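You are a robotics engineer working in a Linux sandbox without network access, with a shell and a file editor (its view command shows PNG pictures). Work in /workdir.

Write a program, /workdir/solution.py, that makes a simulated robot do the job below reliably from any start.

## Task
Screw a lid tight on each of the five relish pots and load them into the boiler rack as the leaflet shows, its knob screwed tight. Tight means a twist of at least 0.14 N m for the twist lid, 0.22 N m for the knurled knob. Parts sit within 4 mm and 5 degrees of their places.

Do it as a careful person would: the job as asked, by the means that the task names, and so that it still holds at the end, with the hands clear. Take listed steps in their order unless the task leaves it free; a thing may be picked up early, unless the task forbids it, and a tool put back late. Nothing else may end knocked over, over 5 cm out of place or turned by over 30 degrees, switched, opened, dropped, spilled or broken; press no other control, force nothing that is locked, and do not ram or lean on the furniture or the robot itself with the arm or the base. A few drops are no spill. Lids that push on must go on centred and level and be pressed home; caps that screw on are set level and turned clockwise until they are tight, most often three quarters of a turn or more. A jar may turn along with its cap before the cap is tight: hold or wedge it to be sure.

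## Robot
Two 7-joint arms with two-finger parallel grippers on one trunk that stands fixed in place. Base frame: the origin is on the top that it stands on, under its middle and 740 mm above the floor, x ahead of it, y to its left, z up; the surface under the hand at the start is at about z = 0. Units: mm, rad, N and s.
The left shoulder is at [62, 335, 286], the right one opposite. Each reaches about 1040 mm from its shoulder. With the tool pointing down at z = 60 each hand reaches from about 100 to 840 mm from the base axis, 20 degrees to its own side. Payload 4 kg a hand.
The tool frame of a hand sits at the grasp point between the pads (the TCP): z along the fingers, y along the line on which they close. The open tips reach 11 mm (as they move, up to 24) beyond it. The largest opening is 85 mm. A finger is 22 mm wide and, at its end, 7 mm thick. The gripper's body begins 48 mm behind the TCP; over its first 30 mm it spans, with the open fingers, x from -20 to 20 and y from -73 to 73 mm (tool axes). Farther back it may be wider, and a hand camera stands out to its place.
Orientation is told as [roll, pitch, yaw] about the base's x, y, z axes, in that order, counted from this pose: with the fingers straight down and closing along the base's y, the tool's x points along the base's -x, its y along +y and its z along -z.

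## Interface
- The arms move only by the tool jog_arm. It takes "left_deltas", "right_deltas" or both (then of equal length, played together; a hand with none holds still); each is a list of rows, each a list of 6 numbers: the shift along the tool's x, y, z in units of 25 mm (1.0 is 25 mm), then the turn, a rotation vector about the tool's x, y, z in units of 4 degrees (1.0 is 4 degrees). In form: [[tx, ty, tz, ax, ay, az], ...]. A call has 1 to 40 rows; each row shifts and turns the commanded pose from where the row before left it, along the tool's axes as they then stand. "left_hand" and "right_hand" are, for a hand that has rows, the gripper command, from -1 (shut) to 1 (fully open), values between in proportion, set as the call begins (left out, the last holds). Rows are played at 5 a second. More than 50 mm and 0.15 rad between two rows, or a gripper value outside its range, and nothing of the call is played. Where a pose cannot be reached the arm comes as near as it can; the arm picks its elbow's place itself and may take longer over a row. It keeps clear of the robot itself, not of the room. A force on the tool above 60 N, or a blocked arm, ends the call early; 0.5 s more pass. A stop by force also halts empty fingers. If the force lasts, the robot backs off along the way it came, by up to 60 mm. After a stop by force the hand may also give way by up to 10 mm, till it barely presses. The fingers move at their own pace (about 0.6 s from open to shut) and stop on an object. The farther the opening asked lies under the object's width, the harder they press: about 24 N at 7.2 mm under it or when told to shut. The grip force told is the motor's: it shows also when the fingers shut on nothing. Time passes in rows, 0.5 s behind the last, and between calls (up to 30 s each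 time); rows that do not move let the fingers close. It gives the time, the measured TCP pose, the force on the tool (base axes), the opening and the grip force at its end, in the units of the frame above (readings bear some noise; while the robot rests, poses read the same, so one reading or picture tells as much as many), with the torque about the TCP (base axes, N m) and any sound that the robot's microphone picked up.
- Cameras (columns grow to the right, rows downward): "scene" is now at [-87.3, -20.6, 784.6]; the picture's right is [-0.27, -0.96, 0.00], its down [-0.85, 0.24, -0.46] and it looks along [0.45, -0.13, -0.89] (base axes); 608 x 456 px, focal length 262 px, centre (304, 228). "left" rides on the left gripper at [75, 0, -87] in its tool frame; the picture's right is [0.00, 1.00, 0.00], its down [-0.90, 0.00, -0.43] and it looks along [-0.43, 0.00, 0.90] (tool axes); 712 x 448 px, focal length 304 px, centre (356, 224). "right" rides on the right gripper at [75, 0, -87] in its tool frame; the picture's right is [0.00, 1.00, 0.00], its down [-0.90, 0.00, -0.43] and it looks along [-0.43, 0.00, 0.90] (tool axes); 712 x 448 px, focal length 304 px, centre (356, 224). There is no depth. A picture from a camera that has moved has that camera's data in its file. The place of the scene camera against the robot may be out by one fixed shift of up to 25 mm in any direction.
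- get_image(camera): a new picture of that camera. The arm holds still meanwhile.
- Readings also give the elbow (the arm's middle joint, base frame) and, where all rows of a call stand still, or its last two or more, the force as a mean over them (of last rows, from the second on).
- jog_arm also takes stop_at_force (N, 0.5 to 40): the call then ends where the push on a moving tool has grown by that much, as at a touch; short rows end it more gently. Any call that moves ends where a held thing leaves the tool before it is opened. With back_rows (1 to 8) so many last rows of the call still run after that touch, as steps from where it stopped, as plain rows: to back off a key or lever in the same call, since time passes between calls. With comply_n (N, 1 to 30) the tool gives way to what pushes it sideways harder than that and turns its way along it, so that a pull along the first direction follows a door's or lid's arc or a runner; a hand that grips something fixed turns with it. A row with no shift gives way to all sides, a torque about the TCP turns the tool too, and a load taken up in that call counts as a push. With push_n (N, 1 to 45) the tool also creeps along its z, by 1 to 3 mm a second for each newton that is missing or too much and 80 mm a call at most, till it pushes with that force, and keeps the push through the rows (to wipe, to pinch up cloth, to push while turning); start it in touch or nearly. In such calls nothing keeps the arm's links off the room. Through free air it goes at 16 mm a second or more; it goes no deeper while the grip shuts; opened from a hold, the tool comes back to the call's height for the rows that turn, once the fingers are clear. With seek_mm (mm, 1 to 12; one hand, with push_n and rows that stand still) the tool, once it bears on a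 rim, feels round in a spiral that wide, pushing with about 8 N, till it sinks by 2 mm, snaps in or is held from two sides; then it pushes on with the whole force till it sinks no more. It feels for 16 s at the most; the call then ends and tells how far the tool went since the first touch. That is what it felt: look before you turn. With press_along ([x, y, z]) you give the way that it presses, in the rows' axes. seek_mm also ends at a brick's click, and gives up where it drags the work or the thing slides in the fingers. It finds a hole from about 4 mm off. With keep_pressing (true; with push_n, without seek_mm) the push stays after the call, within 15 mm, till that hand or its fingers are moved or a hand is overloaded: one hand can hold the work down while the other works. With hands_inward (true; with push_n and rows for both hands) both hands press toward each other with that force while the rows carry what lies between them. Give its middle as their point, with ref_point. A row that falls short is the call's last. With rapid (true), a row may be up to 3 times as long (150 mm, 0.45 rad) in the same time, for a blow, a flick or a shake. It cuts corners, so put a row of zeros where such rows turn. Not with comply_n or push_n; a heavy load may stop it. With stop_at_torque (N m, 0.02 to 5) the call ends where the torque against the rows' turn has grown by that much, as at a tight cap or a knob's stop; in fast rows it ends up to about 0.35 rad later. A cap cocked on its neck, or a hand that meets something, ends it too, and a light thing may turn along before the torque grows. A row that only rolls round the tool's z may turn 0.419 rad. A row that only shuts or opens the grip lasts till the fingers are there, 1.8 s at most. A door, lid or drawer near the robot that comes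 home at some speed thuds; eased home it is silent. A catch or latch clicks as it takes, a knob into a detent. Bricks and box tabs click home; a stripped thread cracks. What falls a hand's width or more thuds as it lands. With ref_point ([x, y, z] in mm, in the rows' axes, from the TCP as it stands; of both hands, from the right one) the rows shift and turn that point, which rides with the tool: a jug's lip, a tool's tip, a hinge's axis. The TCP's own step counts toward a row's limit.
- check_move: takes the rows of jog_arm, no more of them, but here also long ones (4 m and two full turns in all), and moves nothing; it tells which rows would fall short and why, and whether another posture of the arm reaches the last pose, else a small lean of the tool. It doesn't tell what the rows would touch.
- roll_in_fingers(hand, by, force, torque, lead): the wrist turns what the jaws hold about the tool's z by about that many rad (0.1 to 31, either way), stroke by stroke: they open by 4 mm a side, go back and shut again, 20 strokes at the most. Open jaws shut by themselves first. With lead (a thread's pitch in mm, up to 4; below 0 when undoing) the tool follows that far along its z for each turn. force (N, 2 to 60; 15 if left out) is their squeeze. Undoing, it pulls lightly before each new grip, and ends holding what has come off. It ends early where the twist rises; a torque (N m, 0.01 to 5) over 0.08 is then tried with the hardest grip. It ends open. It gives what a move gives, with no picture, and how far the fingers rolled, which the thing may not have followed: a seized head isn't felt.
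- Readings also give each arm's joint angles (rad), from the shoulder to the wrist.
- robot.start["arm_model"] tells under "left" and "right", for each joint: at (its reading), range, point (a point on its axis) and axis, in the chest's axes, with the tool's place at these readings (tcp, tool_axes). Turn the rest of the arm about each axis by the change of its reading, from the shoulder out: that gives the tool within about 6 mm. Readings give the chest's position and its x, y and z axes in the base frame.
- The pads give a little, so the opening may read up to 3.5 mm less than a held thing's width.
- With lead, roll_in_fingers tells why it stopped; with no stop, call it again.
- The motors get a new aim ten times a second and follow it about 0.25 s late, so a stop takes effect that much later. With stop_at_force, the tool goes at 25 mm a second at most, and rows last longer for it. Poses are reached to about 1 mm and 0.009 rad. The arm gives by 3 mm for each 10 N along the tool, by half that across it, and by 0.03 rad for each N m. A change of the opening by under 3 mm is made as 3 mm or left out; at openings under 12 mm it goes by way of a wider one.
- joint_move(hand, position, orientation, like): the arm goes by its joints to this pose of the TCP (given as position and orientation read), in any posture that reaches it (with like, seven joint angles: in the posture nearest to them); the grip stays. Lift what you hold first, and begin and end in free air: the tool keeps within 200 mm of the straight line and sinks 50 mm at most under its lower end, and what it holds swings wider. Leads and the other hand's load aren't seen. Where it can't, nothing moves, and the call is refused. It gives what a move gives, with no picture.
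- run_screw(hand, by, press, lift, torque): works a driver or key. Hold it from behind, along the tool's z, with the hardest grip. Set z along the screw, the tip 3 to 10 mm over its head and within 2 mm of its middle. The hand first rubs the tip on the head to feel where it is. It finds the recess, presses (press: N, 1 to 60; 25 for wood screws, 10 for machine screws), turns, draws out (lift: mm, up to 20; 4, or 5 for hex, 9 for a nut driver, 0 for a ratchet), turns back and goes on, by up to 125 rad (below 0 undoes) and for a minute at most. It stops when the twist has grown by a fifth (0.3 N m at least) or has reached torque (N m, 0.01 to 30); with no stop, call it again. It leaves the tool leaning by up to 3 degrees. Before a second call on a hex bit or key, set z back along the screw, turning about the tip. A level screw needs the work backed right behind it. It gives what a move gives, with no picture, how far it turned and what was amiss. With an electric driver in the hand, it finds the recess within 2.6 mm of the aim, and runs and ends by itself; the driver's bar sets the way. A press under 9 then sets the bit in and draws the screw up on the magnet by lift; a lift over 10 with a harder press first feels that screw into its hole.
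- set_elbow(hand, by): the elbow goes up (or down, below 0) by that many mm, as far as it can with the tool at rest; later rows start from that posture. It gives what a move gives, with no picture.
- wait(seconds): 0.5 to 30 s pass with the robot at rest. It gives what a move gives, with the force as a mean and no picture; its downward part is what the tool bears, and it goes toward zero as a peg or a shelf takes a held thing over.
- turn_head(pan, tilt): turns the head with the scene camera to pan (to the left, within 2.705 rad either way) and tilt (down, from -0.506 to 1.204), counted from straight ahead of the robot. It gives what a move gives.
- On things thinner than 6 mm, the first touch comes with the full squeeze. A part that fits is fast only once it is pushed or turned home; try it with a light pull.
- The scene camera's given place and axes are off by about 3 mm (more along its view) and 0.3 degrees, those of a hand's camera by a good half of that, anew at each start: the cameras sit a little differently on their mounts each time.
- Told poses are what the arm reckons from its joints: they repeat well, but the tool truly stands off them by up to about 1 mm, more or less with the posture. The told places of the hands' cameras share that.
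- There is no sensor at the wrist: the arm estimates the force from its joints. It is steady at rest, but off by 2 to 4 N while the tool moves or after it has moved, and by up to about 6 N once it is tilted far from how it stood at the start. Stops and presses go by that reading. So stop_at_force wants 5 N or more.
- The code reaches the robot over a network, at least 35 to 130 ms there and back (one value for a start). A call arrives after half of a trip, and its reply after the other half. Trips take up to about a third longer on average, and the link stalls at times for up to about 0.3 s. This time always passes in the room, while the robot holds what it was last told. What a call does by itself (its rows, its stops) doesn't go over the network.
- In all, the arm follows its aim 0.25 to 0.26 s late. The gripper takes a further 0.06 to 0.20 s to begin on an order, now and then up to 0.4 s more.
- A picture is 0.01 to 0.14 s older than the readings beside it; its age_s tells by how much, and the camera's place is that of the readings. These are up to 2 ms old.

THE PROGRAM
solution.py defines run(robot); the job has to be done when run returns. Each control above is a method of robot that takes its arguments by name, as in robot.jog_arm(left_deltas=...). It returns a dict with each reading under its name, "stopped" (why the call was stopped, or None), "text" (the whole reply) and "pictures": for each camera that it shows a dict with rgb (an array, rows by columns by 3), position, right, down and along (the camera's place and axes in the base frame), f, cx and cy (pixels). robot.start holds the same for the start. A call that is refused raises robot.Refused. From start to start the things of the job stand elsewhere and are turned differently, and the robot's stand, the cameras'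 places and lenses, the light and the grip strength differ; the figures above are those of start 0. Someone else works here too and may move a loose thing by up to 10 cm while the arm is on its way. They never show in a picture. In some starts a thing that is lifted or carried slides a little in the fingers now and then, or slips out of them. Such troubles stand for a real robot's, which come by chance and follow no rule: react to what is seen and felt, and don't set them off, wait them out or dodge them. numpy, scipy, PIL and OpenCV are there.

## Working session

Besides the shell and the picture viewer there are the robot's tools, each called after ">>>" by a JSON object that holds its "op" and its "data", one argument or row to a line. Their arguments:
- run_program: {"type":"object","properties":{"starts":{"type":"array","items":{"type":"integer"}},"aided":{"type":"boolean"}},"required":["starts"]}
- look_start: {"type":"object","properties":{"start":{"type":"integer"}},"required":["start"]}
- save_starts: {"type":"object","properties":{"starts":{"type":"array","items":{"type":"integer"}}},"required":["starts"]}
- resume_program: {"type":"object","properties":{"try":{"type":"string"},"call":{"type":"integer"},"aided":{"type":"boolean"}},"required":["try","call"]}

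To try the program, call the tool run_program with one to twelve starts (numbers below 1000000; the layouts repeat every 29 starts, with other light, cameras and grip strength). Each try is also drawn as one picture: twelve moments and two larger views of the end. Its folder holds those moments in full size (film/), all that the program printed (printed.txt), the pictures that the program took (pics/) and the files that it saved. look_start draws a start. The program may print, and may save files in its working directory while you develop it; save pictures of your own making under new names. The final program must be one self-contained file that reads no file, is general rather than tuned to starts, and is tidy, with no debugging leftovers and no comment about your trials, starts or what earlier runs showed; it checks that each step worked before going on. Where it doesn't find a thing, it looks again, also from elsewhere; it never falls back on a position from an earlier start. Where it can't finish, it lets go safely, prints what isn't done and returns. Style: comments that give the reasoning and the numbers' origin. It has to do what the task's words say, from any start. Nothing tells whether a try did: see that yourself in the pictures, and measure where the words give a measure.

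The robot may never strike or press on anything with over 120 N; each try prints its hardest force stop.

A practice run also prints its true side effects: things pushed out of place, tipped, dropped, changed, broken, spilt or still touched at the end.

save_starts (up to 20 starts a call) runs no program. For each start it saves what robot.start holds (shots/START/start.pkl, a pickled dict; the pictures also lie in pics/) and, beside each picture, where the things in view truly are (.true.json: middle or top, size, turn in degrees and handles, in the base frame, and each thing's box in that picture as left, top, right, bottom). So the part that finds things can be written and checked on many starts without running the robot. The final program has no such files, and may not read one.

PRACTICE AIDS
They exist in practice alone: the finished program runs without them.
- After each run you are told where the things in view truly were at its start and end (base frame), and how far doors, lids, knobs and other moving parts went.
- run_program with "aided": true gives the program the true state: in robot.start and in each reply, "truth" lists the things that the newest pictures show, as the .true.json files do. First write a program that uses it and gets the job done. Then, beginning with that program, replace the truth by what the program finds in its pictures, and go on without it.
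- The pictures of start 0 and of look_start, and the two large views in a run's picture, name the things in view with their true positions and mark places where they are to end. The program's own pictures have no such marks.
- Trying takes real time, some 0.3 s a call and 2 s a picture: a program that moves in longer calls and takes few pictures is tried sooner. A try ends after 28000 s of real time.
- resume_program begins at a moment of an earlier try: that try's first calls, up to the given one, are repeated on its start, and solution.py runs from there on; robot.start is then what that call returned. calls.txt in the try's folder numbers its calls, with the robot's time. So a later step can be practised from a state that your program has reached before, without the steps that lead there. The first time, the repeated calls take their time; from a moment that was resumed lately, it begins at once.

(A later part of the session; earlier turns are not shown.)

```bash
cd /workdir && sed -n 298,402p src/4_job.py
```

```text
        return True

    def put_down(self, arm, place, yaw):
        self.travel(arm, arm.pose_for(place + UP * (LIFT + 5), yaw))
        self.eyes.measure_load(self.eyes.from_hand(arm), arm)
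        for _ in range(3):
            if not arm.feel(arm.pose_for(place - UP * 4, yaw)) or arm.load_foot()[2] < 3:
                break
        thing = self.let_go(arm, SPARE)
        thing.foot[2], thing.blur = 0.0, 3.0
        self.room.loose.append(thing)
        arm.go(arm.pose.back(90))

    def put_aside(self, arm):
        place = self.resting_place(arm.load.thing, arm, arm.load.lean, self.arms)
        if not place:
            raise Trouble(f"no free place for the {arm.load.thing.kind.name}")
        self.put_down(arm, *place)

    @staticmethod
    def let_go(arm, spare):
        thing, arm.load = arm.carried(), None
        arm.grip(thing.kind.width + spare)
        return thing

    # ------------------------------------------------------------------ putting things into the rack

    def reaches(self, arm, kind, foot, yaws, lean=0.0):
        """Whether the hand has room to hold a thing at this seat, and over it, in all these yaws."""
        poses = [holding(kind, foot, yaw, lean) for yaw in yaws]
        poses += [pose.level(205) for pose in poses]
        # The fingers' way between the loaded parts is fixed by the choice of yaws.
        ignore = self.room.loaded + ([] if kind is POT else [self.rack])
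        return self.room.gap(arm, poses, kind.width + SPARE / 2, ignore=ignore) > 3

    def on_post(self, z):
        return self.rack.foot + UP * z

    def spoke(self, foot):
        return atan2(foot[1] - self.rack.foot[1], foot[0] - self.rack.foot[0])

    def across_spoke(self, arm, foot, lean=0.0):
        """A yaw in which the hand can hold a pot in the ring at this place, or None.

        Only fingers that close across the ring's spoke fit between the post and the other pots.
        """
        return next((yaw for yaw in arm.yaws(foot, self.spoke(foot), pi) if self.reaches(arm, POT, foot, [yaw], lean)),
                    None)

    @staticmethod
    def rarest(mine, others):
        """Of the seats that this arm can serve, those that the other one cannot go first."""
        if not mine:
            raise Trouble("no seat is in reach")
        return min(mine.items(), key=lambda item: item[0] in others)

    def bring(self, arm, seat, yaw, height, back=None):
        """Carry the load over its seat, and measure the rack and the hold there; returns the picture.

        A hand that leans forwards stays back, or its load would hide the seat.
        """
        back = max(0.0, 130 * tan(arm.load.lean)) if back is None else back
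        poses = [arm.pose_for(seat, yaw).level(height).moved(-share * back * heading(yaw)) for share in (1, 0.7, 0.4, 0)]
        clear = (pose for pose in poses if self.room.gap(arm, [pose], arm.width, arm.load) > 5)
        self.travel(arm, next(clear, poses[-1]))
        return self.look_at_rack(arm)

    @staticmethod
    def insert(arm, seat, yaw, entry):
        """Lower the load to its seat. entry is the height of its foot where it could first catch."""
        seated, drop = arm.pose_for(seat, yaw), entry - seat[2]
        arm.go(seated.level(arm.at[2]), seated.raised(drop + 7), within=0.6)
        for attempt in range(4):
            if attempt:
                arm.press(8, seek_mm=2 + attempt)
            arm.feel(arm.pose.raised(seat[2] - 3 - arm.load_foot()[2]))
            # The foot's height is known to a mm or two; the more often the seek finds it held, the more is allowed.
            if arm.load_foot()[2] - seat[2] < max(min(drop / 2, 6), 1.2 * attempt):
                return
        raise Trouble(f"the {arm.load.thing.kind.name} does not go down to its seat")

    def leave(self, arm, seat, spare):
        """Let go of the seated load, draw back and see that it stays; returns it."""
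        thing = replace(self.let_go(arm, spare), foot=seat)
        self.room.loaded.append(thing)
        arm.go(arm.pose.level(CLEAR))
        picture = self.look_at_rack(arm)
        if not self.eyes.confirm(picture, thing):
            self.room.loaded.remove(thing)
            raise Trouble(f"the {thing.kind.name} does not show in its place")
        return thing

    def set_divider(self):
        def serves(arm, lean):
            yaws = arm.azimuth(self.rack.foot) + np.array([-FIFTH, 0, FIFTH]) / 2
            return self.reaches(arm, DIVIDER, self.on_post(PLATE_TOP), yaws, lean)

        arm = self.fetch(DIVIDER, serves)
        picture = self.bring(arm, self.on_post(PLATE_TOP), arm.azimuth(self.rack.foot), CLEAR + 5)
        self.eyes.measure_holes(picture, self.rack)
        yaw = arm.yaws(self.rack.foot, self.rack.angle + RING_TO_HOLES - arm.load.angle, FIFTH)[0]
        # Its hub is 10 mm over its feet, so it meets the stud when they are that far below the tip.
        self.insert(arm, self.on_post(PLATE_TOP), yaw, entry=STUD_TOP - 10)
        self.divider = self.leave(arm, self.on_post(PLATE_TOP), SPARE)
```

```bash
cd /workdir && cat src/2_eyes.py
```

```text
# ---------------------------------------------------------------------------- outlines

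@dataclass(frozen=True, eq=False)
class Rim:
    """Points along an upright wall that has this colour on its inside.

    Points and outward normals are complex numbers, x + iy, in the thing's own frame. Where the
    wall faces the camera its outline is its bottom edge, elsewhere its top edge.
    """
    colour: str
    points: np.ndarray
    normals: np.ndarray
    bottom: object
    top: object
    depth: float = 20.0   # how far inside the wall the colour is sure


def round_rim(colour, radius, bottom, top, count, middles=(0,), depth=20.0):
    """The rim of a cylinder; a radius below zero stands for a bore."""
    spokes = np.exp(2j * pi * np.arange(count) / count)
    points = np.concatenate([middle + abs(radius) * spokes for middle in middles])
    return Rim(colour, points, np.tile(np.sign(radius) * spokes, len(middles)), bottom, top, depth)


# For each kind its rims, and the least mean contrast that tells it from a chance likeness. Radii
# and heights are those at which the colours' edges show in close pictures. The relish is seen
# through the pot's mouth: the glass bounds it on the near side, its own level on the far side.
OUTLINES = {
    RACK: ([round_rim("grey", 94, 0, 4, 90)], 0.45),
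    DISC: ([round_rim("blue", 67.5, 1.5, 2.7, 60)], 0.45),
    DIVIDER: ([round_rim("blue", radius, 19, 29, 12, RING_ORBIT * np.exp(1j * FIFTH * np.arange(5)), depth=1.0)
               for radius in (30.5, -28.5)], 0.08),
    POT: ([round_rim("relish", 21.1, 68, 63, 36)], 0.42),
    LID: ([round_rim("gold", 25.8, -0.7, 9, 36)], 0.3),
    KNOB: ([round_rim("black", 17, 27, 28.5, 32)], 0.45),
    CLOSED_POT: ([round_rim("gold", 25.8, 58.6, 68.3, 36)], 0.3),
}
KNOB_SHANK = round_rim("black", 12, 0, 0, 32)   # shows under the head when the knob is held
# The rack's holes lie on four circles, each with a hole in each of the five straight rows.
HOLES = round_rim("dark", 2.5, PLATE_TOP, PLATE_TOP, 4, [
    radius * np.exp(2j * pi * n / count) for radius, count in ((30, 10), (46, 15), (62, 20), (78, 25)) for n in range(count)])

# The ways in which a place (x, y, z, angle) may be free, each scaled to shift an outline by a mm.
SLIDES, RISES, TURNS = [[1, 0, 0, 0], [0, 1, 0, 0]], [[0, 0, 1, 0]], [[0, 0, 0, 1 / RING_ORBIT]]


def joint_rims(things):
    """The rims of all these things as one outline, about the first one's foot."""
    return [replace(rim, points=complex(*(thing.foot - things[0].foot)[:2]) + rim.points * np.exp(1j * thing.angle),
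                    normals=rim.normals * np.exp(1j * thing.angle),
                    bottom=rim.bottom + thing.foot[2], top=rim.top + thing.foot[2])
            for thing in things for rim in OUTLINES[thing.kind][0]]


def hull(thing, margin=3.0):
    """Points whose hull encloses the thing; of a post or hub only as much as of the part under it."""
    radius, top = thing.kind.solids[0]
    return thing.foot + np.vstack([circle(radius + margin, z, 20) for z in (0, top + margin)])


def finger_hulls(opening):
    """The pads and the links behind them, in tool axes, as the hand camera shows them."""
    tip, face = tip_reach(opening), opening / 2
    pad = (face - 1, tip + 1), (face + 8, tip + 1), (face + 16, tip - 6), (face - 1, tip - 40), (face + 16, tip - 40)
    link = (face - 4, tip - 36), (face + 33, tip - 44), (4, -56), (face + 36, -75), (4, -75)
    return [np.array([(x, side * y, z) for x in (-half, half) for y, z in corners])
            for corners, half in ((pad, 12), (link, 20)) for side in (1, -1)]


class Leaflet:
    """The leaflet on its stand: a wedge, given by the middle of its lower edge and the way it leans."""
    HALF_WIDTH, DEPTH, HEIGHT, LEAN = 210.0, 193.0, 265.0, radians(30)

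    def __init__(self, front, angle):
        self.front, self.back, self.along = front, heading(angle), heading(angle + pi / 2)

    @classmethod
    def rims(cls):
        """Its lower edge, and the lower half of its sides, which have the table behind them."""
        across, up = np.linspace(-1, 1, 12) * (cls.HALF_WIDTH - 15), np.linspace(15, 140, 6)
        sides = [Rim("paper", up * tan(cls.LEAN) + side * cls.HALF_WIDTH, np.full(6, side), up, up)
                 for side in (1j, -1j)]
        return [Rim("paper", 1j * across, np.full(12, -1 + 0j), 0, 0), *sides]

    def hull(self):
        profile = (-3, 0), (self.DEPTH, 0), (self.HEIGHT * tan(self.LEAN), self.HEIGHT + 5)
        return np.array([self.front + side * (self.HALF_WIDTH + 5) * self.along + back * self.back + z * UP
                         for side in (1, -1) for back, z in profile])

    def distance(self, points):
        offsets = points - self.front
        behind, beside = offsets @ self.back, np.abs(offsets @ self.along) - self.HALF_WIDTH
        across = np.maximum(behind - self.DEPTH, offsets[:, 2] * sin(self.LEAN) - behind * cos(self.LEAN))
        outside = np.where((beside > 0) & (across > 0), np.hypot(beside, across), np.maximum(beside, across))
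        return np.maximum(outside, offsets[:, 2] - self.HEIGHT)


class Table:
    """The table's top, which lies square to the robot."""

    def __init__(self, low, high):
        self.low, self.high = low, high
        self.edges = [(heading(0), high[0]), (heading(pi / 2), high[1]),
                      (heading(pi), -low[0]), (heading(-pi / 2), -low[1])]

    def grid(self, step, margin):
        axes = [np.arange(low + margin, high - margin, step) for low, high in zip(self.low, self.high)]
        return np.stack(np.meshgrid(*axes, 0.0, indexing="ij"), axis=-1).reshape(-1, 3)


# ---------------------------------------------------------------------------- pictures

def ramp(values, low, high):
    return np.clip((values - low) / (high - low), 0, 1)


def lattice(counts):
    return np.array(list(product(*(range(-count, count + 1) for count in counts))), float)


class Picture:
    """A picture with its geometry, and maps of how much each pixel looks like each material."""

    def __init__(self, shot, tints):
        """tints counts the yellowish tints in all of this camera's pictures; this one is added."""
        self.position = np.array(shot["position"], float)
        self.axes = np.array([shot["right"], shot["down"], shot["along"]], float)
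        self.focal, self.centre = shot["f"], np.array([shot["cx"], shot["cy"]]) - 0.5
        # The ratios of red and blue to green do not change with the light's strength, and a
        # camera's cast only shifts their logarithms. The table has the commonest yellowish tint.
        red, green, blue = cv2.split(np.log(cv2.GaussianBlur(np.float32(shot["rgb"]), (0, 0), 0.7) + 4))
        red, blue, lit = red - green, blue - green, green > np.log(50)
        counts, reds, blues = np.histogram2d(red[lit], blue[lit], tints.shape, ((-0.27, 0.33), (-0.63, -0.23)))
        tints += counts
        row, column = np.unravel_index(cv2.GaussianBlur(tints, (0, 0), 1.5).argmax(), tints.shape)
        # Blue, grey, the table and gold lie near one line of tints, at a yellow of -0.9, 0, 1 and 2.
        # Red tells how far off that line a pixel is, and light how much brighter than the table nearby.
        self.yellow = 1 + (float(blues[column:column + 2].mean()) - blue) / 0.4
        self.red = (red - float(reds[row:row + 2].mean())) / 0.4 - 0.25 * (self.yellow - 1)
        table = np.float32(lit & (np.hypot(self.yellow - 1, self.red) < 0.2))
        usual = (green * (table + 1e-3)).sum() / (table + 1e-3).sum()
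        self.light = green - (cv2.blur(green * table, (121, 121)) + 0.02 * usual) / (cv2.blur(table, (121, 121)) + 0.02)
        self.hidden = np.zeros(green.shape, np.uint8)
        self.maps = {}

    def paint(self, colour):
        yellow, red, light = self.yellow, self.red, self.light
        match colour:
            case "table":
                return ramp(np.hypot(yellow - 1, 2 * red), 0.6, 0.3) * ramp(light, -1.0, -0.7)
            case "paper":
                return 1 - self.paint("table")
            case "gold":   # its highlights are paler, but brighter than the table
                return np.maximum(ramp(yellow, 1.1, 1.9), ramp(light, 0.15, 0.35) * ramp(yellow, 0.4, 0.8))
            case "relish":   # from pale pink in a highlight to deep red
                return 1.3 * np.sqrt(ramp(red, 0.1, 2.4))
            case "blue":
                return ramp(yellow + red, 0.9, -1.2)
            case "grey":
                return ramp(yellow, 0.95, 0.05) * ramp(yellow, -0.7, -0.3) * ramp(red, 0.5, 0.2)
            case "black":   # its top is a dull grey, its sides mirror the table darkly
                return ramp(0.6 * (1 - yellow) - light, 0.4, 1.4) * ramp(yellow, -0.7, -0.3) * ramp(red, 0.5, 0.2)
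            case "dark":   # the divider's blue rings are left out
                return np.where(self.paint("blue") > 0.6, np.nan, -light)

    def project(self, points):
        seen = (points - self.position) @ self.axes.T
        return np.clip(self.centre + self.focal * seen[..., :2] / np.maximum(seen[..., 2:], 1), -30000, 30000)

    def without(self, hulls):
        """The same picture, less what these hulls cover."""
        picture = copy(self)
        picture.hidden, picture.maps = self.hidden.copy(), {}
        for points in hulls:
            if ((points - self.position) @ self.axes[2]).max() > 1:
                cv2.fillConvexPoly(picture.hidden, cv2.convexHull(np.int32(self.project(points))), 1)
        return picture

    def sample(self, colour, points):
        """The colour's strength at rows of points; NaN where they are hidden or out of view."""
        if colour not in self.maps:
            self.maps[colour] = np.float32(np.where(self.hidden, np.nan, self.paint(colour)))
        pixels = np.float32(self.project(points))
        return np.vstack([cv2.remap(self.maps[colour], part, None, cv2.INTER_LINEAR, borderValue=np.nan)
                          for part in np.array_split(pixels, len(pixels) // 30000 + 1)])

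    def contrast(self, rims, places, gap):
        """How much more colour there is just inside the rims than outside, for places (x, y, z, angle)."""
        middles, turns = places[:, :1] + 1j * places[:, 1:2], np.exp(1j * places[:, 3:])
        # An edge is smeared over a pixel or so to each side.
        gap = np.maximum(gap, 1.2 * np.linalg.norm(places[:, :3] - self.position, axis=1, keepdims=True) / self.focal)
        parts = []
        for rim in rims:
            points, normals = middles + rim.points * turns, rim.normals * turns
            facing = ((complex(*self.position[:2]) - points) * normals.conj()).real > 0
            z = places[:, 2:3] + np.where(facing, rim.bottom, rim.top)
            inside, outside = (self.sample(rim.colour, np.dstack([xy.real, xy.imag, z]))
                               for xy in (points - np.minimum(gap, rim.depth) * normals, points + gap * normals))
            parts.append(inside - outside)
        return np.hstack(parts)

    def scores(self, rims, places, gap, in_view=1.0):
        """The mean contrast for each place; less of it counts where less than this share is in view."""
        parts = (self.contrast(rims, part, gap) for part in np.array_split(places, len(places) // 1000 + 1))
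        return np.concatenate([np.nan_to_num(part).mean(axis=1) / np.maximum(np.isfinite(part).mean(axis=1), in_view)
                               for part in parts])

    def likeness(self, kind, place, in_view):
        """The outline's contrast there as a multiple of the least one; none unless this share is in view."""
        rims, least = OUTLINES[kind]
        contrast = self.contrast(rims, place[None], 1.5)
        return np.nanmean(contrast) / least if np.isfinite(contrast).mean() >= in_view else 0.0

    def stands_free(self, thing):
        """Whether the table shows round it. That tells the knob from black parts of the robot."""
        radius, top = thing.kind.solids[0]
        around = self.sample("table", thing.foot + circle(radius + 9, top, 24)[None])
        return np.nan_to_num(around, nan=0.5).mean() > (0.62 if thing.kind is KNOB else 0.2)

    def bare(self, thing):
        """Whether mostly the table shows where the thing's body or hub would be."""
        radius, top = thing.kind.solids[-1]
        body = thing.foot + np.array([circle(0.7 * radius, z, 6) for z in np.linspace(0, top, 4)])
        return np.nan_to_num(self.sample("table", body)).mean() > 0.55


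def fit(pictures, rims, places, step, moves, in_view=1.0):
    """The place where the rims show best: the best of these, refined along the moves in ever finer steps."""
    while True:
        scores = sum(picture.scores(rims, places, 0.75 * step, in_view) for picture in pictures)
        best, step = places[scores.argmax()], step / 2
        if step < 0.1:
            return best
        places = best + step * lattice([2] * len(moves)) @ moves


def fit_near(picture, thing, reach, moves=SLIDES, in_view=1.0):
    """The place where the thing shows best, within that reach of where it is thought to be."""
    step, moves = min(4.0, reach / 2), moves + TURNS * (thing.kind is DIVIDER)
    places = [*thing.foot, thing.angle] + step * lattice([int(np.ceil(reach / step))] * len(moves)) @ moves
    return fit([picture], OUTLINES[thing.kind][0], places, step, moves, in_view)


def sightings(picture, table, kinds):
    """The things on the table that the picture shows. What one covers cannot be taken for another."""
    found, grid = [], table.grid(5, margin=15)
    grid = grid[np.linalg.norm(grid - picture.position, axis=1) < 1200]   # beyond, the knob is under 9 pixels wide
    for kind in kinds:
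        rims, least = OUTLINES[kind]
        radius, top = kind.solids[-1]
        coloured = np.nan_to_num(picture.sample(rims[0].colour, grid[:, None] + circle(0.7 * radius, top, 3)))
        angles = np.radians(np.arange(0, 72, 4)) if kind is DIVIDER else [0.0]
        places = np.array([(*foot, angle) for foot in grid[coloured.max(axis=1) > 0.5] for angle in angles])
        if not len(places):
            continue
        scores = picture.scores(rims, places, 4.0)
        for _ in range(kind.count + 5):
            if scores.max() < least / 2.5:
                break
            first = places[scores.argmax()]
            scores[np.hypot(*(places - first)[:, :2].T) < 1.7 * kind.radius] = 0
            place = fit_near(picture, Thing(kind, first[:3], first[3]), 4)
            thing = Thing(kind, place[:3], place[3], blur=np.linalg.norm(place[:3] - picture.position) / 100)
            if picture.likeness(kind, place, 0.85) > 1 and picture.stands_free(thing) and not picture.bare(thing):
                found.append(thing)
                picture = picture.without([hull(thing, margin=-3.0)])
    return found


HEAD_PANS = (-0.6, 0.6, 0.0)   # together these views cover the table


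class Eyes:
    """Takes the pictures, and keeps the room's list of things in line with them."""

    def __init__(self, link, room):
        self.link, self.room = link, room
        self.sought = KINDS
        self.tints = defaultdict(lambda: np.zeros((60, 40)))
        self.shifts = defaultdict(lambda: np.zeros(3))   # each camera's true place less the told one

    def take(self, camera):
        picture = Picture(self.link.call("get_image", camera=camera)["pictures"][camera], self.tints[camera])
        return picture.without([self.room.leaflet.hull()] if self.room.leaflet else [])

    def from_head(self, pan):
        self.link.call("turn_head", pan=pan, tilt=1.15)
        picture = self.take("scene")
        picture.position += self.shifts["scene"]
        # The black fingertips would pass for the knob.
        box = np.array(list(product((-45, 45), (-95, 95), (-130, 40))))
        return picture.without([arm.at + box @ arm.axes.T for arm in self.room.arms])

    def from_hand(self, arm):
        picture = self.take(arm.name)
        picture.position += self.shifts[arm.name] @ picture.axes
        picture.hidden[-25:] = 1   # the palm
        return picture.without([arm.at + points @ arm.axes.T for points in finger_hulls(arm.width)])

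    # ------------------------------------------------------------------ the first survey

    def map_room(self, from_head, from_hands):
        """Find the table, the leaflet and the things, and how far the head camera's told place is out."""
        for _ in range(2):
            self.room.table = self.find_table(from_head + from_hands)
            self.room.leaflet = self.find_leaflet(from_head + from_hands)
            far, near = ([picture.without([self.room.leaflet.hull()]) for picture in pictures]
                         for pictures in (from_head, from_hands))
            if not self.shifts["scene"].any():
                self.shifts["scene"] = self.head_shift(far, near)
                for picture in from_head:
                    picture.position += self.shifts["scene"]
        for picture in far + near:
            self.update(picture)

    @staticmethod
    def find_table(pictures):
        """The largest yellow patch; its neighbours are of other colours."""
        xs, ys = np.arange(-700, 1500, 10.0), np.arange(-1200, 1200, 10.0)
        plane = np.stack(np.meshgrid(xs, ys, 0.0, indexing="ij"), axis=-1)[:, :, 0]
        yellow = np.any([picture.sample("table", plane) > 0.7 for picture in pictures], axis=0)
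        count, patches, sizes, _ = cv2.connectedComponentsWithStats(
            cv2.morphologyEx(np.uint8(yellow), cv2.MORPH_OPEN, np.ones((5, 5))))
        if count < 2:
            raise Trouble("no table in sight")
        top = patches == 1 + sizes[1:, cv2.CC_STAT_AREA].argmax()
        xs, ys = (axis[lengths > 0.25 * lengths.max()] for axis, lengths in ((xs, top.sum(1)), (ys, top.sum(0))))
        return Table((xs[0], ys[0]), (xs[-1], ys[-1]))

    def find_leaflet(self, pictures):
        table = self.room.table
        places = np.array([(*foot, angle) for foot in table.grid(24, 60) for angle in np.arange(54) * 2 * pi / 54])
        # Its stand is on the table too, which rules out the table's own edges.
        backs = places[:, :2] + Leaflet.DEPTH * np.column_stack([np.cos(places[:, 3]), np.sin(places[:, 3])])
        places = places[((backs > table.low) & (backs < table.high)).all(axis=1)]
        place = fit(pictures, Leaflet.rims(), places, 24, SLIDES + [[0, 0, 0, 1 / Leaflet.HALF_WIDTH]])
        return Leaflet(place[:3], place[3])

    def head_shift(self, from_head, from_hands):
        """The shift that brings the things in the head's pictures onto those in the hands' pictures."""
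        sure = [thing for picture in from_hands for thing in sightings(picture, self.room.table, KINDS)]
        slopes, misses = [], []
        for picture in from_head:
            for thing in sightings(picture, self.room.table, KINDS):
                ray = thing.foot + UP * thing.kind.solids[0][1] - picture.position
                for twin in sure:
                    if twin.kind is thing.kind and apart(twin.foot, thing.foot) < 50:
                        slopes += [[1, 0, -ray[0] / ray[2]], [0, 1, -ray[1] / ray[2]]]
                        misses += list((twin.foot - thing.foot)[:2])
        slopes = np.reshape(slopes, (-1, 3))
        return least_squares(lambda shift: [*(slopes @ shift - misses), *(shift / 8)], np.zeros(3),
                             loss="soft_l1", f_scale=3).x

    def calibrate(self, arm, pictures, rack):
        """The rack stands at one place on the table, so where it seems to be tells the camera's error."""
        seeming = [fit_near(picture, rack, 8, SLIDES + RISES)[:3] for picture in pictures]
        slopes = [np.hstack([np.eye(3)[:, :2], -picture.axes.T]) for picture in pictures]
        x, y, *shift = np.linalg.lstsq(np.vstack(slopes), np.hstack(seeming), rcond=None)[0]
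        rack.foot = np.array([x, y, 0.0])
        self.shifts[arm.name] += shift

    # ------------------------------------------------------------------ keeping track

    def update(self, picture):
        """Add what is newly in sight, move what has been moved, and forget what is gone."""
        room = self.room
        picture = picture.without(map(hull, room.loaded))
        seen = sightings(picture, room.table, [kind for kind in self.sought if kind is not RACK or not room.loaded])
        room.loose = [thing for thing in room.loose if thing.kind is RACK or not picture.bare(thing)
                      or any(new.kind is thing.kind and apart(new.foot, thing.foot) < thing.kind.radius for new in seen)]
        for new in seen:
            old = min(room.known(new.kind), key=lambda old: apart(old.foot, new.foot), default=None)
            if not old or (new.kind is not RACK and apart(old.foot, new.foot) > 1.7 * new.kind.radius):
                room.loose.append(new)
            elif new.blur < old.blur or apart(old.foot, new.foot) > new.blur + old.blur:
                old.foot, old.angle, old.blur = new.foot, new.angle, new.blur

    @staticmethod
    def measure(picture, thing, reach=8.0):
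        """Fit the thing's place anew, within that reach; False if it does not show there.

        A thing that is expected needs less contrast than a new one: highlights can pale it.
        """
        place = fit_near(picture, thing, reach, in_view=0.4)
        if picture.likeness(thing.kind, place, 0.3) < 0.7:
            return False
        thing.foot, thing.angle, thing.blur = place[:3], place[3], 1.0
        return True

    def confirm(self, picture, thing):
        """Whether the thing shows within 3 mm of its place."""
        twin = copy(thing)
        return self.measure(picture, twin) and apart(twin.foot, thing.foot) < 3

    def measure_rack(self, picture, rack):
        """Fit the rack and what is in it as one piece, which someone may have moved; False if it does not show."""
        stack = [rack, *self.room.loaded]
        rims, moves = joint_rims(stack), SLIDES + TURNS
        near = [*rack.foot, 0] + 3 * lattice([2, 2, 2]) @ moves
        far = fit_near(picture, rack, 130) * [1, 1, 1, 0] + 3 * lattice([60]) @ TURNS
        places = np.array([fit([picture], rims, first, 3, moves, in_view=0.3) for first in (near, far)])
        # What lies under other parts adds no contrast, so a true fit scores from 0.2 up.
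        scores = picture.scores(rims, places, 1.5, in_view=0.3)
        self.dbg = scores, places
        if scores.max() < 0.15:
            return False
        *foot, angle = places[int(scores[1] > 1.3 * scores[0])]
        axis, turn = rack.foot, Rotation.from_rotvec(angle * UP)
        for thing in stack:
            thing.foot, thing.angle = foot + turn.apply(thing.foot - axis), thing.angle + angle
        return True

    @staticmethod
    def measure_holes(picture, rack):
        """The rack's own angle shows only in its pattern of holes."""
        rack.angle = fit([picture], [HOLES], np.array([(*rack.foot, radians(n)) for n in range(72)]), 1, TURNS)[3]

    @staticmethod
    def measure_load(picture, arm):
        """Allow for what the load has slid in the fingers; False if it does not show between them."""
        thing, load = arm.carried(), arm.load
        rims = OUTLINES[thing.kind][0] + [KNOB_SHANK] * (thing.kind is KNOB)
        moves = [[*heading(arm.pose.yaw), 0], *RISES, [*arm.axes[:, 1], 0]] + TURNS * (thing.kind is DIVIDER)
        places = np.array([
            fit([picture], rims, [*thing.foot, thing.angle] + spacing * lattice(counts[:len(moves)]) @ moves,
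                step, moves, in_view=0.3)
            for counts, spacing, step in (([1, 1, 2, 12], 1, 0.7), ([4, 4, 1, 4], 3, 3))])
        # Along the line of sight a fit scatters by 2 mm, more than the grasp does. So it counts
        # only if it is clearly better than any fit near the place where the thing was grasped.
        stayed, slid = picture.scores(rims, places, 1.5, in_view=0.3)
        *foot, angle = places[int(slid > 1.1 * stayed)]
        if slid > 1.1 * stayed:
            load.offset = arm.axes.T @ (foot - arm.at) * [1, 0, 1]
        load.angle = angle - arm.pose.yaw
        return max(stayed, slid) > 0.25
```

```bash
cd /workdir && cat src/3_room.py src/9_dev.py src/2_truth.py
```

```text
# ---------------------------------------------------------------------------- the room

# The head's mast as the hand cameras show it: a round foot, a plate over it and a pole that leans back.
MAST_FOOT = ((0, 0, 50, 42), (0, 0, 40, 92))
MAST = np.array([(x, y, 100, 15) for x in range(-96, 61, 12) for y in (-14, 14)]
                + [(*point, 24) for point in np.linspace((0, 0, 120), (-130, 0, 760), 30)])


def cylinder_gap(spheres, cylinders):
    """The least gap between spheres and cylinders (x, y, radius, top) that stand on the table."""
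    if not len(cylinders):
        return np.inf
    cylinders = np.asarray(cylinders, float)
    out = np.linalg.norm(spheres[:, None, :2] - cylinders[:, :2], axis=2) - cylinders[:, 2]
    over = spheres[:, None, 2] - cylinders[:, 3]
    gap = np.where((out > 0) & (over > 0), np.hypot(out, over), np.maximum(out, over))
    return (gap - spheres[:, 3:]).min()


def sphere_gap(a, b):
    return (np.linalg.norm(a[:, None, :3] - b[:, :3], axis=2) - a[:, 3:] - b[:, 3]).min()


class Room:
    """What is known of the surroundings, and the ways through them."""

    def __init__(self, arms):
        self.arms = arms
        self.table = self.leaflet = None
        self.loose = []    # things on the table, the rack among them
        self.loaded = []   # things in the rack
        self.parked = {}   # the spheres of each arm where it rests

    def rest(self, arm, pose, opening, load=None):
        """Note where this arm keeps still while the other one works."""
        hand, links = arm.spheres(pose, opening, load)
        self.parked[arm] = np.vstack([hand[::3] + [0, 0, 0, 10], links])

    def known(self, kind, things=None):
        return [thing for thing in (self.loose if things is None else things) if thing.kind is kind]

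    def gap(self, arm, poses, opening, load=None, ignore=()):
        """The least room that the arm has in these poses, with the other arm parked."""
        bodies = [arm.spheres(pose, opening, load) for pose in poses]
        if any(body is None for body in bodies):
            return -np.inf
        hand, links = (np.vstack(part) for part in zip(*bodies))
        whole = np.vstack([hand, links])
        parts = [(*thing.foot[:2], radius, thing.foot[2] + top)
                 for thing in self.loose + self.loaded
                 if thing not in ignore and not (load and thing is load.thing)
                 for radius, top in thing.kind.solids]
        bases = [(*other.shoulder[:2], 48, 335) for other in self.arms]
        mast = min(cylinder_gap(hand, MAST_FOOT), sphere_gap(whole, MAST))
        rough = [cylinder_gap(hand, bases)]
        rough += [sphere_gap(whole, spheres) for other, spheres in self.parked.items() if other is not arm]
        if self.leaflet:
            rough.append((self.leaflet.distance(whole[:, :3]) - whole[:, 3]).min())
            rough.append(self.wall_gap(np.vstack([hand, links[links[:, 2] > 520]])))
        # The less well a thing's shape and place are known, the more is kept away from it.
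        return min(cylinder_gap(hand, parts), mast - 5, min(rough) - 12)

    def wall_gap(self, spheres):
        """The wall stands at least 30 mm behind that edge of the table which lies behind the leaflet."""
        normal, limit = max(self.table.edges, key=lambda edge: edge[0] @ self.leaflet.back)
        return (limit + 30 - spheres[:, :3] @ normal - spheres[:, 3]).min()

    def exits(self, arm, pose, opening, load):
        """Polar corners over all the parts that the hand gets to from this pose in a straight line.

        It goes straight up, up and towards the shoulder, or up and back along the fingers.
        """
        least = min(self.gap(arm, [pose], opening, load), 4) - 4
        slants = [UP, UP - 0.4 * heading(arm.azimuth(pose.at))]
        slants += [UP - 0.6 * np.sign(pose.lean) * heading(pose.yaw)] if abs(pose.lean) > 0.1 else []
        for shift in [0 * UP] + [rise * slant for rise in (40, 80, 120, 180, 260) for slant in slants]:
            if (self.overhead(arm, pose.moved(shift), opening, load)
                    and self.gap(arm, line(pose, pose.moved(shift), 15.0), opening, load) > least):
                yield arm.polar(pose.moved(shift))

    @staticmethod
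    def overhead(arm, pose, opening, load):
        body = arm.spheres(pose, opening, load)
        return body is not None and (body[0][:, 2] - body[0][:, 3]).min() > STUD_TOP + 10

    def way(self, arm, goal, shunned=()):
        """The polar corners of a clear way to the goal, or None. shunned are ways not to take again.

        It crosses over all the parts, since they may have been moved. An A* search picks the
        crossing, with a wide margin if there is one.
        """
        opening = arm.load.thing.kind.width if arm.load else arm.opening
        first, last = arm.polar(arm.pose), arm.polar(goal)

        def gap(a, b):
            return self.gap(arm, arm.sweep([a, b], 25.0), opening, arm.load)

        def length(a, b):
            return np.linalg.norm((a - b) * [(a[1] + b[1]) / 2, 1, 1, 150, 300])

        starts, ends = (list(self.exits(arm, pose, opening, arm.load)) for pose in (arm.pose, goal))
        between = product(np.linspace(first[0], last[0], 3), (190, 330, 480, 640), (210, 320, 420),
                          {first[3], 0, last[3]}, {first[4], last[4]})
        corners = starts + ends + [corner for corner in np.array(list(between))
                                   if self.overhead(arm, arm.cartesian(corner), opening, arm.load)]
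        taken = {(tuple(a), tuple(b)) for way in shunned for a, b in zip(way[1:-2], way[2:-1])}
        rooms = [self.gap(arm, [arm.cartesian(corner)], opening, arm.load) for corner in corners]
        for margin in (15, 0, -8):
            usable = {index for index, room in enumerate(rooms) if room > margin}
            finals = usable & set(range(len(starts), len(starts + ends)))
            queue = [(0, length(first, corners[index]), [index]) for index in usable if index < len(starts)]
            heapq.heapify(queue)
            for _ in range(400 if finals else 0):
                while queue and queue[0][2][-1] not in usable:
                    heapq.heappop(queue)
                if not queue:
                    break
                _, cost, chain = heapq.heappop(queue)
                here = corners[chain[-1]]
                if len(chain) > 1:
                    before = corners[chain[-2]]
                    if (tuple(before), tuple(here)) in taken or gap(before, here) <= margin:
                        continue
                if chain[-1] in finals:
                    return [first, *(corners[index] for index in chain), last]
                usable.remove(chain[-1])
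                for index in usable:
                    further = cost + length(here, corners[index]) + 40
                    heapq.heappush(queue, (further + 1.5 * length(corners[index], last), further, chain + [index]))
        return None

    def free_places(self, thing):
        """Places on the table with room round them for the thing and a hand, and how much room."""
        places = self.table.grid(25, margin=thing.kind.radius + 30)
        others = [(*other.foot[:2], other.kind.radius) for other in self.loose if other is not thing]
        others = np.array(others + [(*arm.shoulder[:2], 48) for arm in self.arms] + [(10, 0, 65)])
        room = (np.linalg.norm(places[:, None, :2] - others[:, :2], axis=2) - others[:, 2]).min(axis=1)
        room = np.minimum(room, self.leaflet.distance(places)) - thing.kind.radius
        return [(place, space) for place, space in zip(places, room) if space > 20]




# ======== development logging ========
import json as _json, time as _time, traceback as _tb
_SHORT={'boiler rack':'R','ring divider':'V','relish pot':'P','twist lid':'L','clamp disc':'D','knurled knob':'K'}
class _Proxy:
    def __init__(s,robot):
        s._r=robot; s.start=robot.start; s.Refused=robot.Refused; s.n=0; s.log=open('log.txt','w'); s.pics=open('pics.jsonl','w'); s.job=None; s.last=robot.start; s.step=''
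    def say(s,*a): print(*a,file=s.log); s.log.flush()
    def __getattr__(s,name):
        def f(**k):
            who='/'.join(x.name for x in _tb.extract_stack()[:-1] if x.name not in ('call','play','follow','f','run','attempt','<module>','_run','<lambda>','_run_module_as_main','_run_code','a2','shot','from_hand','main'))[-60:]
            try: o=getattr(s._r,name)(**k)
            except s.Refused as e:
                s.say('REFUSED',name,who,e); raise
            s.n+=1
            if name=='get_image':
                c=k['camera']; p=o['pictures'][c]; arm=[a for a in s.job.arms if a.name==c]
                ld=arm[0].load if arm else None
                rec=dict(n=s.n,step=s.step,who=who,cam=c,position=np.array(p['position']).tolist(),truth=o.get('truth'),
                  read={q:np.array(s.last[c+'_'+q]).tolist() for q in ('position','orientation','grip_width')} if arm else None,
                  load=dict(kind=ld.thing.kind.name,offset=ld.offset.tolist(),lean=float(ld.lean),angle=float(ld.angle)) if ld else None,
                  things=[(t.kind.name,t.foot.tolist(),float(t.angle),t in s.job.room.loaded) for t in s.job.room.loose+s.job.room.loaded])
                print(_json.dumps(rec),file=s.pics); s.pics.flush(); s.say(s.n,'PIC',c,who)
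            elif name=='check_move':
                if 'every row is in reach' not in o['text']: s.say(s.n,'CHECK',who,o['text'][:300].replace('\n',' | '))
            else:
                s.last=o
                h=k.get('hand') or ('left' if 'left_deltas' in k else 'right')
                ex=[l for l in o['text'].split('\n') if not l.startswith(('left_','right_','chest','clock','head','stopped')) and 'joints allow' not in l]
                opt={a:b for a,b in k.items() if 'deltas' not in a and a not in('hand','like','orientation','position','press_along')}
                rows=np.array(k.get(h+'_deltas',[[0]*6])).sum(0)*[25,25,25,4,4,4]
                tr=''; g='left' if h=='right' else 'right'
                if o.get('truth') and (o[h+'_position'][2]<145 or 'tighten_lid' in who):
                    tr=' '.join('%s(%d,%d,%d y%d t%d)'%(_SHORT[t['name']],*t['centre'][:2],t['foot_top_z'][0],t['yaw'],t['tilt']) for t in o['truth'] if t['name'] in _SHORT and (apart(t['centre'],o[h+'_position'])<25))
                s.say(s.n,o['clock'],h[0],name[:5] if name!='jog_arm' else '',who[-34:],'dz%.0f a%.0f'%(rows[2],rows[5]),{a:round(b,2) for a,b in opt.items()} or '',o[h+'_position'],'F',o[h+'_wrist_force'],'Tz',o[h+'_ft_torque'][2],*(['other',o[g+'_wrist_force'],o[g+'_ft_torque'][2]] if 'tighten_lid' in who else []),'w',o[h+'_grip_width'],o[h+'_gripper_force'],'q',np.round(o[h+'_joint angles'],1).tolist(),('STOP '+o['stopped'][:110]) if o['stopped'] else '',ex or '',tr)
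            return o
        return f
_run=run
def run(robot):
    import builtins
    px=_Proxy(robot); t0=_time.time()
    init,att=Job.__init__,Job.attempt
    def i2(self,r): px.job=self; init(self,r)
    def a2(self,name,step):
        px.step=name; px.say('=====',name,'call',px.n,'real %.0f cpu %.0f'%(_time.time()-t0,_time.process_time())); return att(self,name,step)
    Job.__init__,Job.attempt=i2,a2
    def pr(*a,**k):
        if 'file' not in k:
            px.say('>>>',*a)
            if a and str(a[0]).isupper(): return
        builtins.print(*a,**k)
    globals()['print']=pr
    try: _run(px)
    except Exception:
        px.say(_tb.format_exc()); raise
    px.say('===== end call',px.n,'real %.0f cpu %.0f'%(_time.time()-t0,_time.process_time()))
    if px.last.get('truth') is not None:
        o=robot.get_image(camera='scene')
        px.say('END',' '.join('%s(%d,%d,%d y%d t%d)'%(_SHORT[t['name']],*t['centre'][:2],t['foot_top_z'][0],t['yaw'],t['tilt']) for t in o['truth'] if t['name'] in _SHORT))
NAMES={'boiler rack':RACK,'ring divider':DIVIDER,'relish pot':POT,'twist lid':LID,'clamp disc':DISC,'knurled knob':KNOB}
def true_things(truth):
    out=[]
    for t in truth:
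        if t['name'] in NAMES:
            k=NAMES[t['name']]; foot=np.array([*t['centre'][:2],t['foot_top_z'][0]],float); a=radians(t['yaw'])
            if k is DIVIDER: a-=pi/2; foot-=6.3*heading(a)
            out.append(Thing(k,foot,a)); out[-1].tilt=t['tilt']
    return out
class Table:
    def __init__(s,lo,hi):
        s.lo,s.hi=lo,hi
        s.edges=[(heading(0),hi[0]),(heading(pi/2),hi[1]),(heading(pi),-lo[0]),(heading(-pi/2),-lo[1])]
    def grid(s,step,margin):
        return np.array([(x,y,0.) for x in np.arange(s.lo[0]+margin,s.hi[0]-margin,step) for y in np.arange(s.lo[1]+margin,s.hi[1]-margin,step)])
@dataclass
class Leaflet:
    front: np.ndarray
    back: np.ndarray
    def distance(self,P):
        d=P-self.front; behind=d@self.back; side=np.abs(d@np.cross(UP,self.back))-210
        faces=np.stack([side,np.maximum(behind-193,d[:,2]*0.5-behind*0.866),d[:,2]-265])
        return np.maximum(faces.max(0),np.linalg.norm(np.maximum(faces[:2],0),axis=0)*(faces[:2].max(0)>0)-1e9*(faces[:2].max(0)<=0))
class Eyes:
    def __init__(s,link,room): s.link,s.room=link,room
    def shot(s,cam):
        o=s.link.call('get_image',camera=cam); p=dict(o['pictures'][cam]); p['truth']=o['truth']; return p
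    def from_head(s,pan,tilt):
        s.link.call('turn_head',pan=pan,tilt=tilt); return s.shot('scene')
    def from_hand(s,arm): return s.shot(arm.name)
    def map_room(s,pics):
        X,Y=np.meshgrid(np.arange(-500,1400,10.),np.arange(-1000,1000,10.),indexing='ij'); P=np.stack([X,Y,0*X],-1); m=np.zeros(X.shape)
        for c in pics:
            d=P-np.array(c['position']); z=np.maximum(d@np.array(c['along']),1)
            u=(c['cx']+c['f']*(d@np.array(c['right']))/z).astype('f4'); v=(c['cy']+c['f']*(d@np.array(c['down']))/z).astype('f4')
            im=cv2.remap(np.ascontiguousarray(c['rgb']),u,v,cv2.INTER_LINEAR).astype(float)+1
            m+=(im[...,2]/im[...,1]<0.8)&(im[...,0]/im[...,1]<1.28)&(im[...,1]>80)
            for t in c['truth']:
                if t['name']=='leaflet' and t['size'][0]==420 and np.hypot(*t['centre'][:2])<750 and t['centre'][0]>300:
                    b=heading(radians(t['yaw'])+pi/2); s.room.leaflet=Leaflet(np.array([*t['centre'][:2],0])-96*b,b)
            s.update(c)
        m=cv2.morphologyEx((m>0).astype('u1'),cv2.MORPH_OPEN,np.ones((5,5)))
        n,lab,st,_=cv2.connectedComponentsWithStats(m); k=1+np.argmax(st[1:,4]); m=lab==k
        xs=X[:,0][m.sum(1)>20]; ys=Y[0][m.sum(0)>20]
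        s.room.table=Table((xs.min(),ys.min()),(xs.max(),ys.max())); print('table',s.room.table.lo,s.room.table.hi,s.room.leaflet)
    def update(s,pic):
        seen=[t for t in true_things(pic['truth']) if t.foot[2]<2]
        for t in seen:
            k=[o for o in s.room.known(t.kind) if apart(o.foot,t.foot)<30]
            if k: k[0].foot,k[0].angle=t.foot,t.angle
            else:
                s.room.loose.append(t)
                old=[o for o in s.room.known(t.kind) if all(apart(o.foot,q.foot)>30 for q in seen)]
                if len(s.room.known(t.kind,s.room.loose+s.room.loaded))>t.kind.count and old: s.room.loose.remove(min(old,key=lambda o:apart(o.foot,t.foot)))
    def near(s,pic,kind,foot,d):
        k=[t for t in true_things(pic['truth']) if t.kind is (POT if kind is CLOSED_POT else kind) and apart(t.foot,foot)<d]
        return min(k,key=lambda t:np.linalg.norm(t.foot-foot)) if k else None
    def measure(s,pic,thing):
        t=s.near(pic,thing.kind,thing.foot,25)
        if t and t.tilt<10: thing.foot,thing.angle=t.foot*[1,1,0],t.angle; return True
    def confirm(s,pic,thing): return s.near(pic,thing.kind,thing.foot,3) is not None
    def calibrate(s,*a): pass
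    def measure_load(s,pic,arm):
        t=s.near(pic,arm.load.thing.kind,arm.load_foot(),30)
        if not t: return False
        d=t.foot-arm.load_foot()
        print('LOAD',t.kind.name,d.round(1),'tilt',t.tilt,'ang',round(np.degrees(wrap(t.angle-arm.pose.yaw-arm.load.angle)),1))
        if np.linalg.norm(d)>1.8: arm.load.offset=arm.axes.T@(t.foot-arm.at)*[1,0,1]
        return t.tilt<4 and (d[2]>-4 or t.kind is not LID)
    def measure_rack(s,pic,rack,divider):
        t=s.near(pic,RACK,rack.foot,130)
        if t: rack.foot,rack.angle=t.foot,t.angle
        if divider:
            t=s.near(pic,DIVIDER,rack.foot,30)
            if t: divider.foot,divider.angle=rack.foot+UP*4,divider.angle+wrap(t.angle-divider.angle,FIFTH)
        return True
    def measure_pot(s,pic,pot):
        t=s.near(pic,POT,pot.foot,20)
        if t: pot.foot=t.foot
        return bool(t)
```

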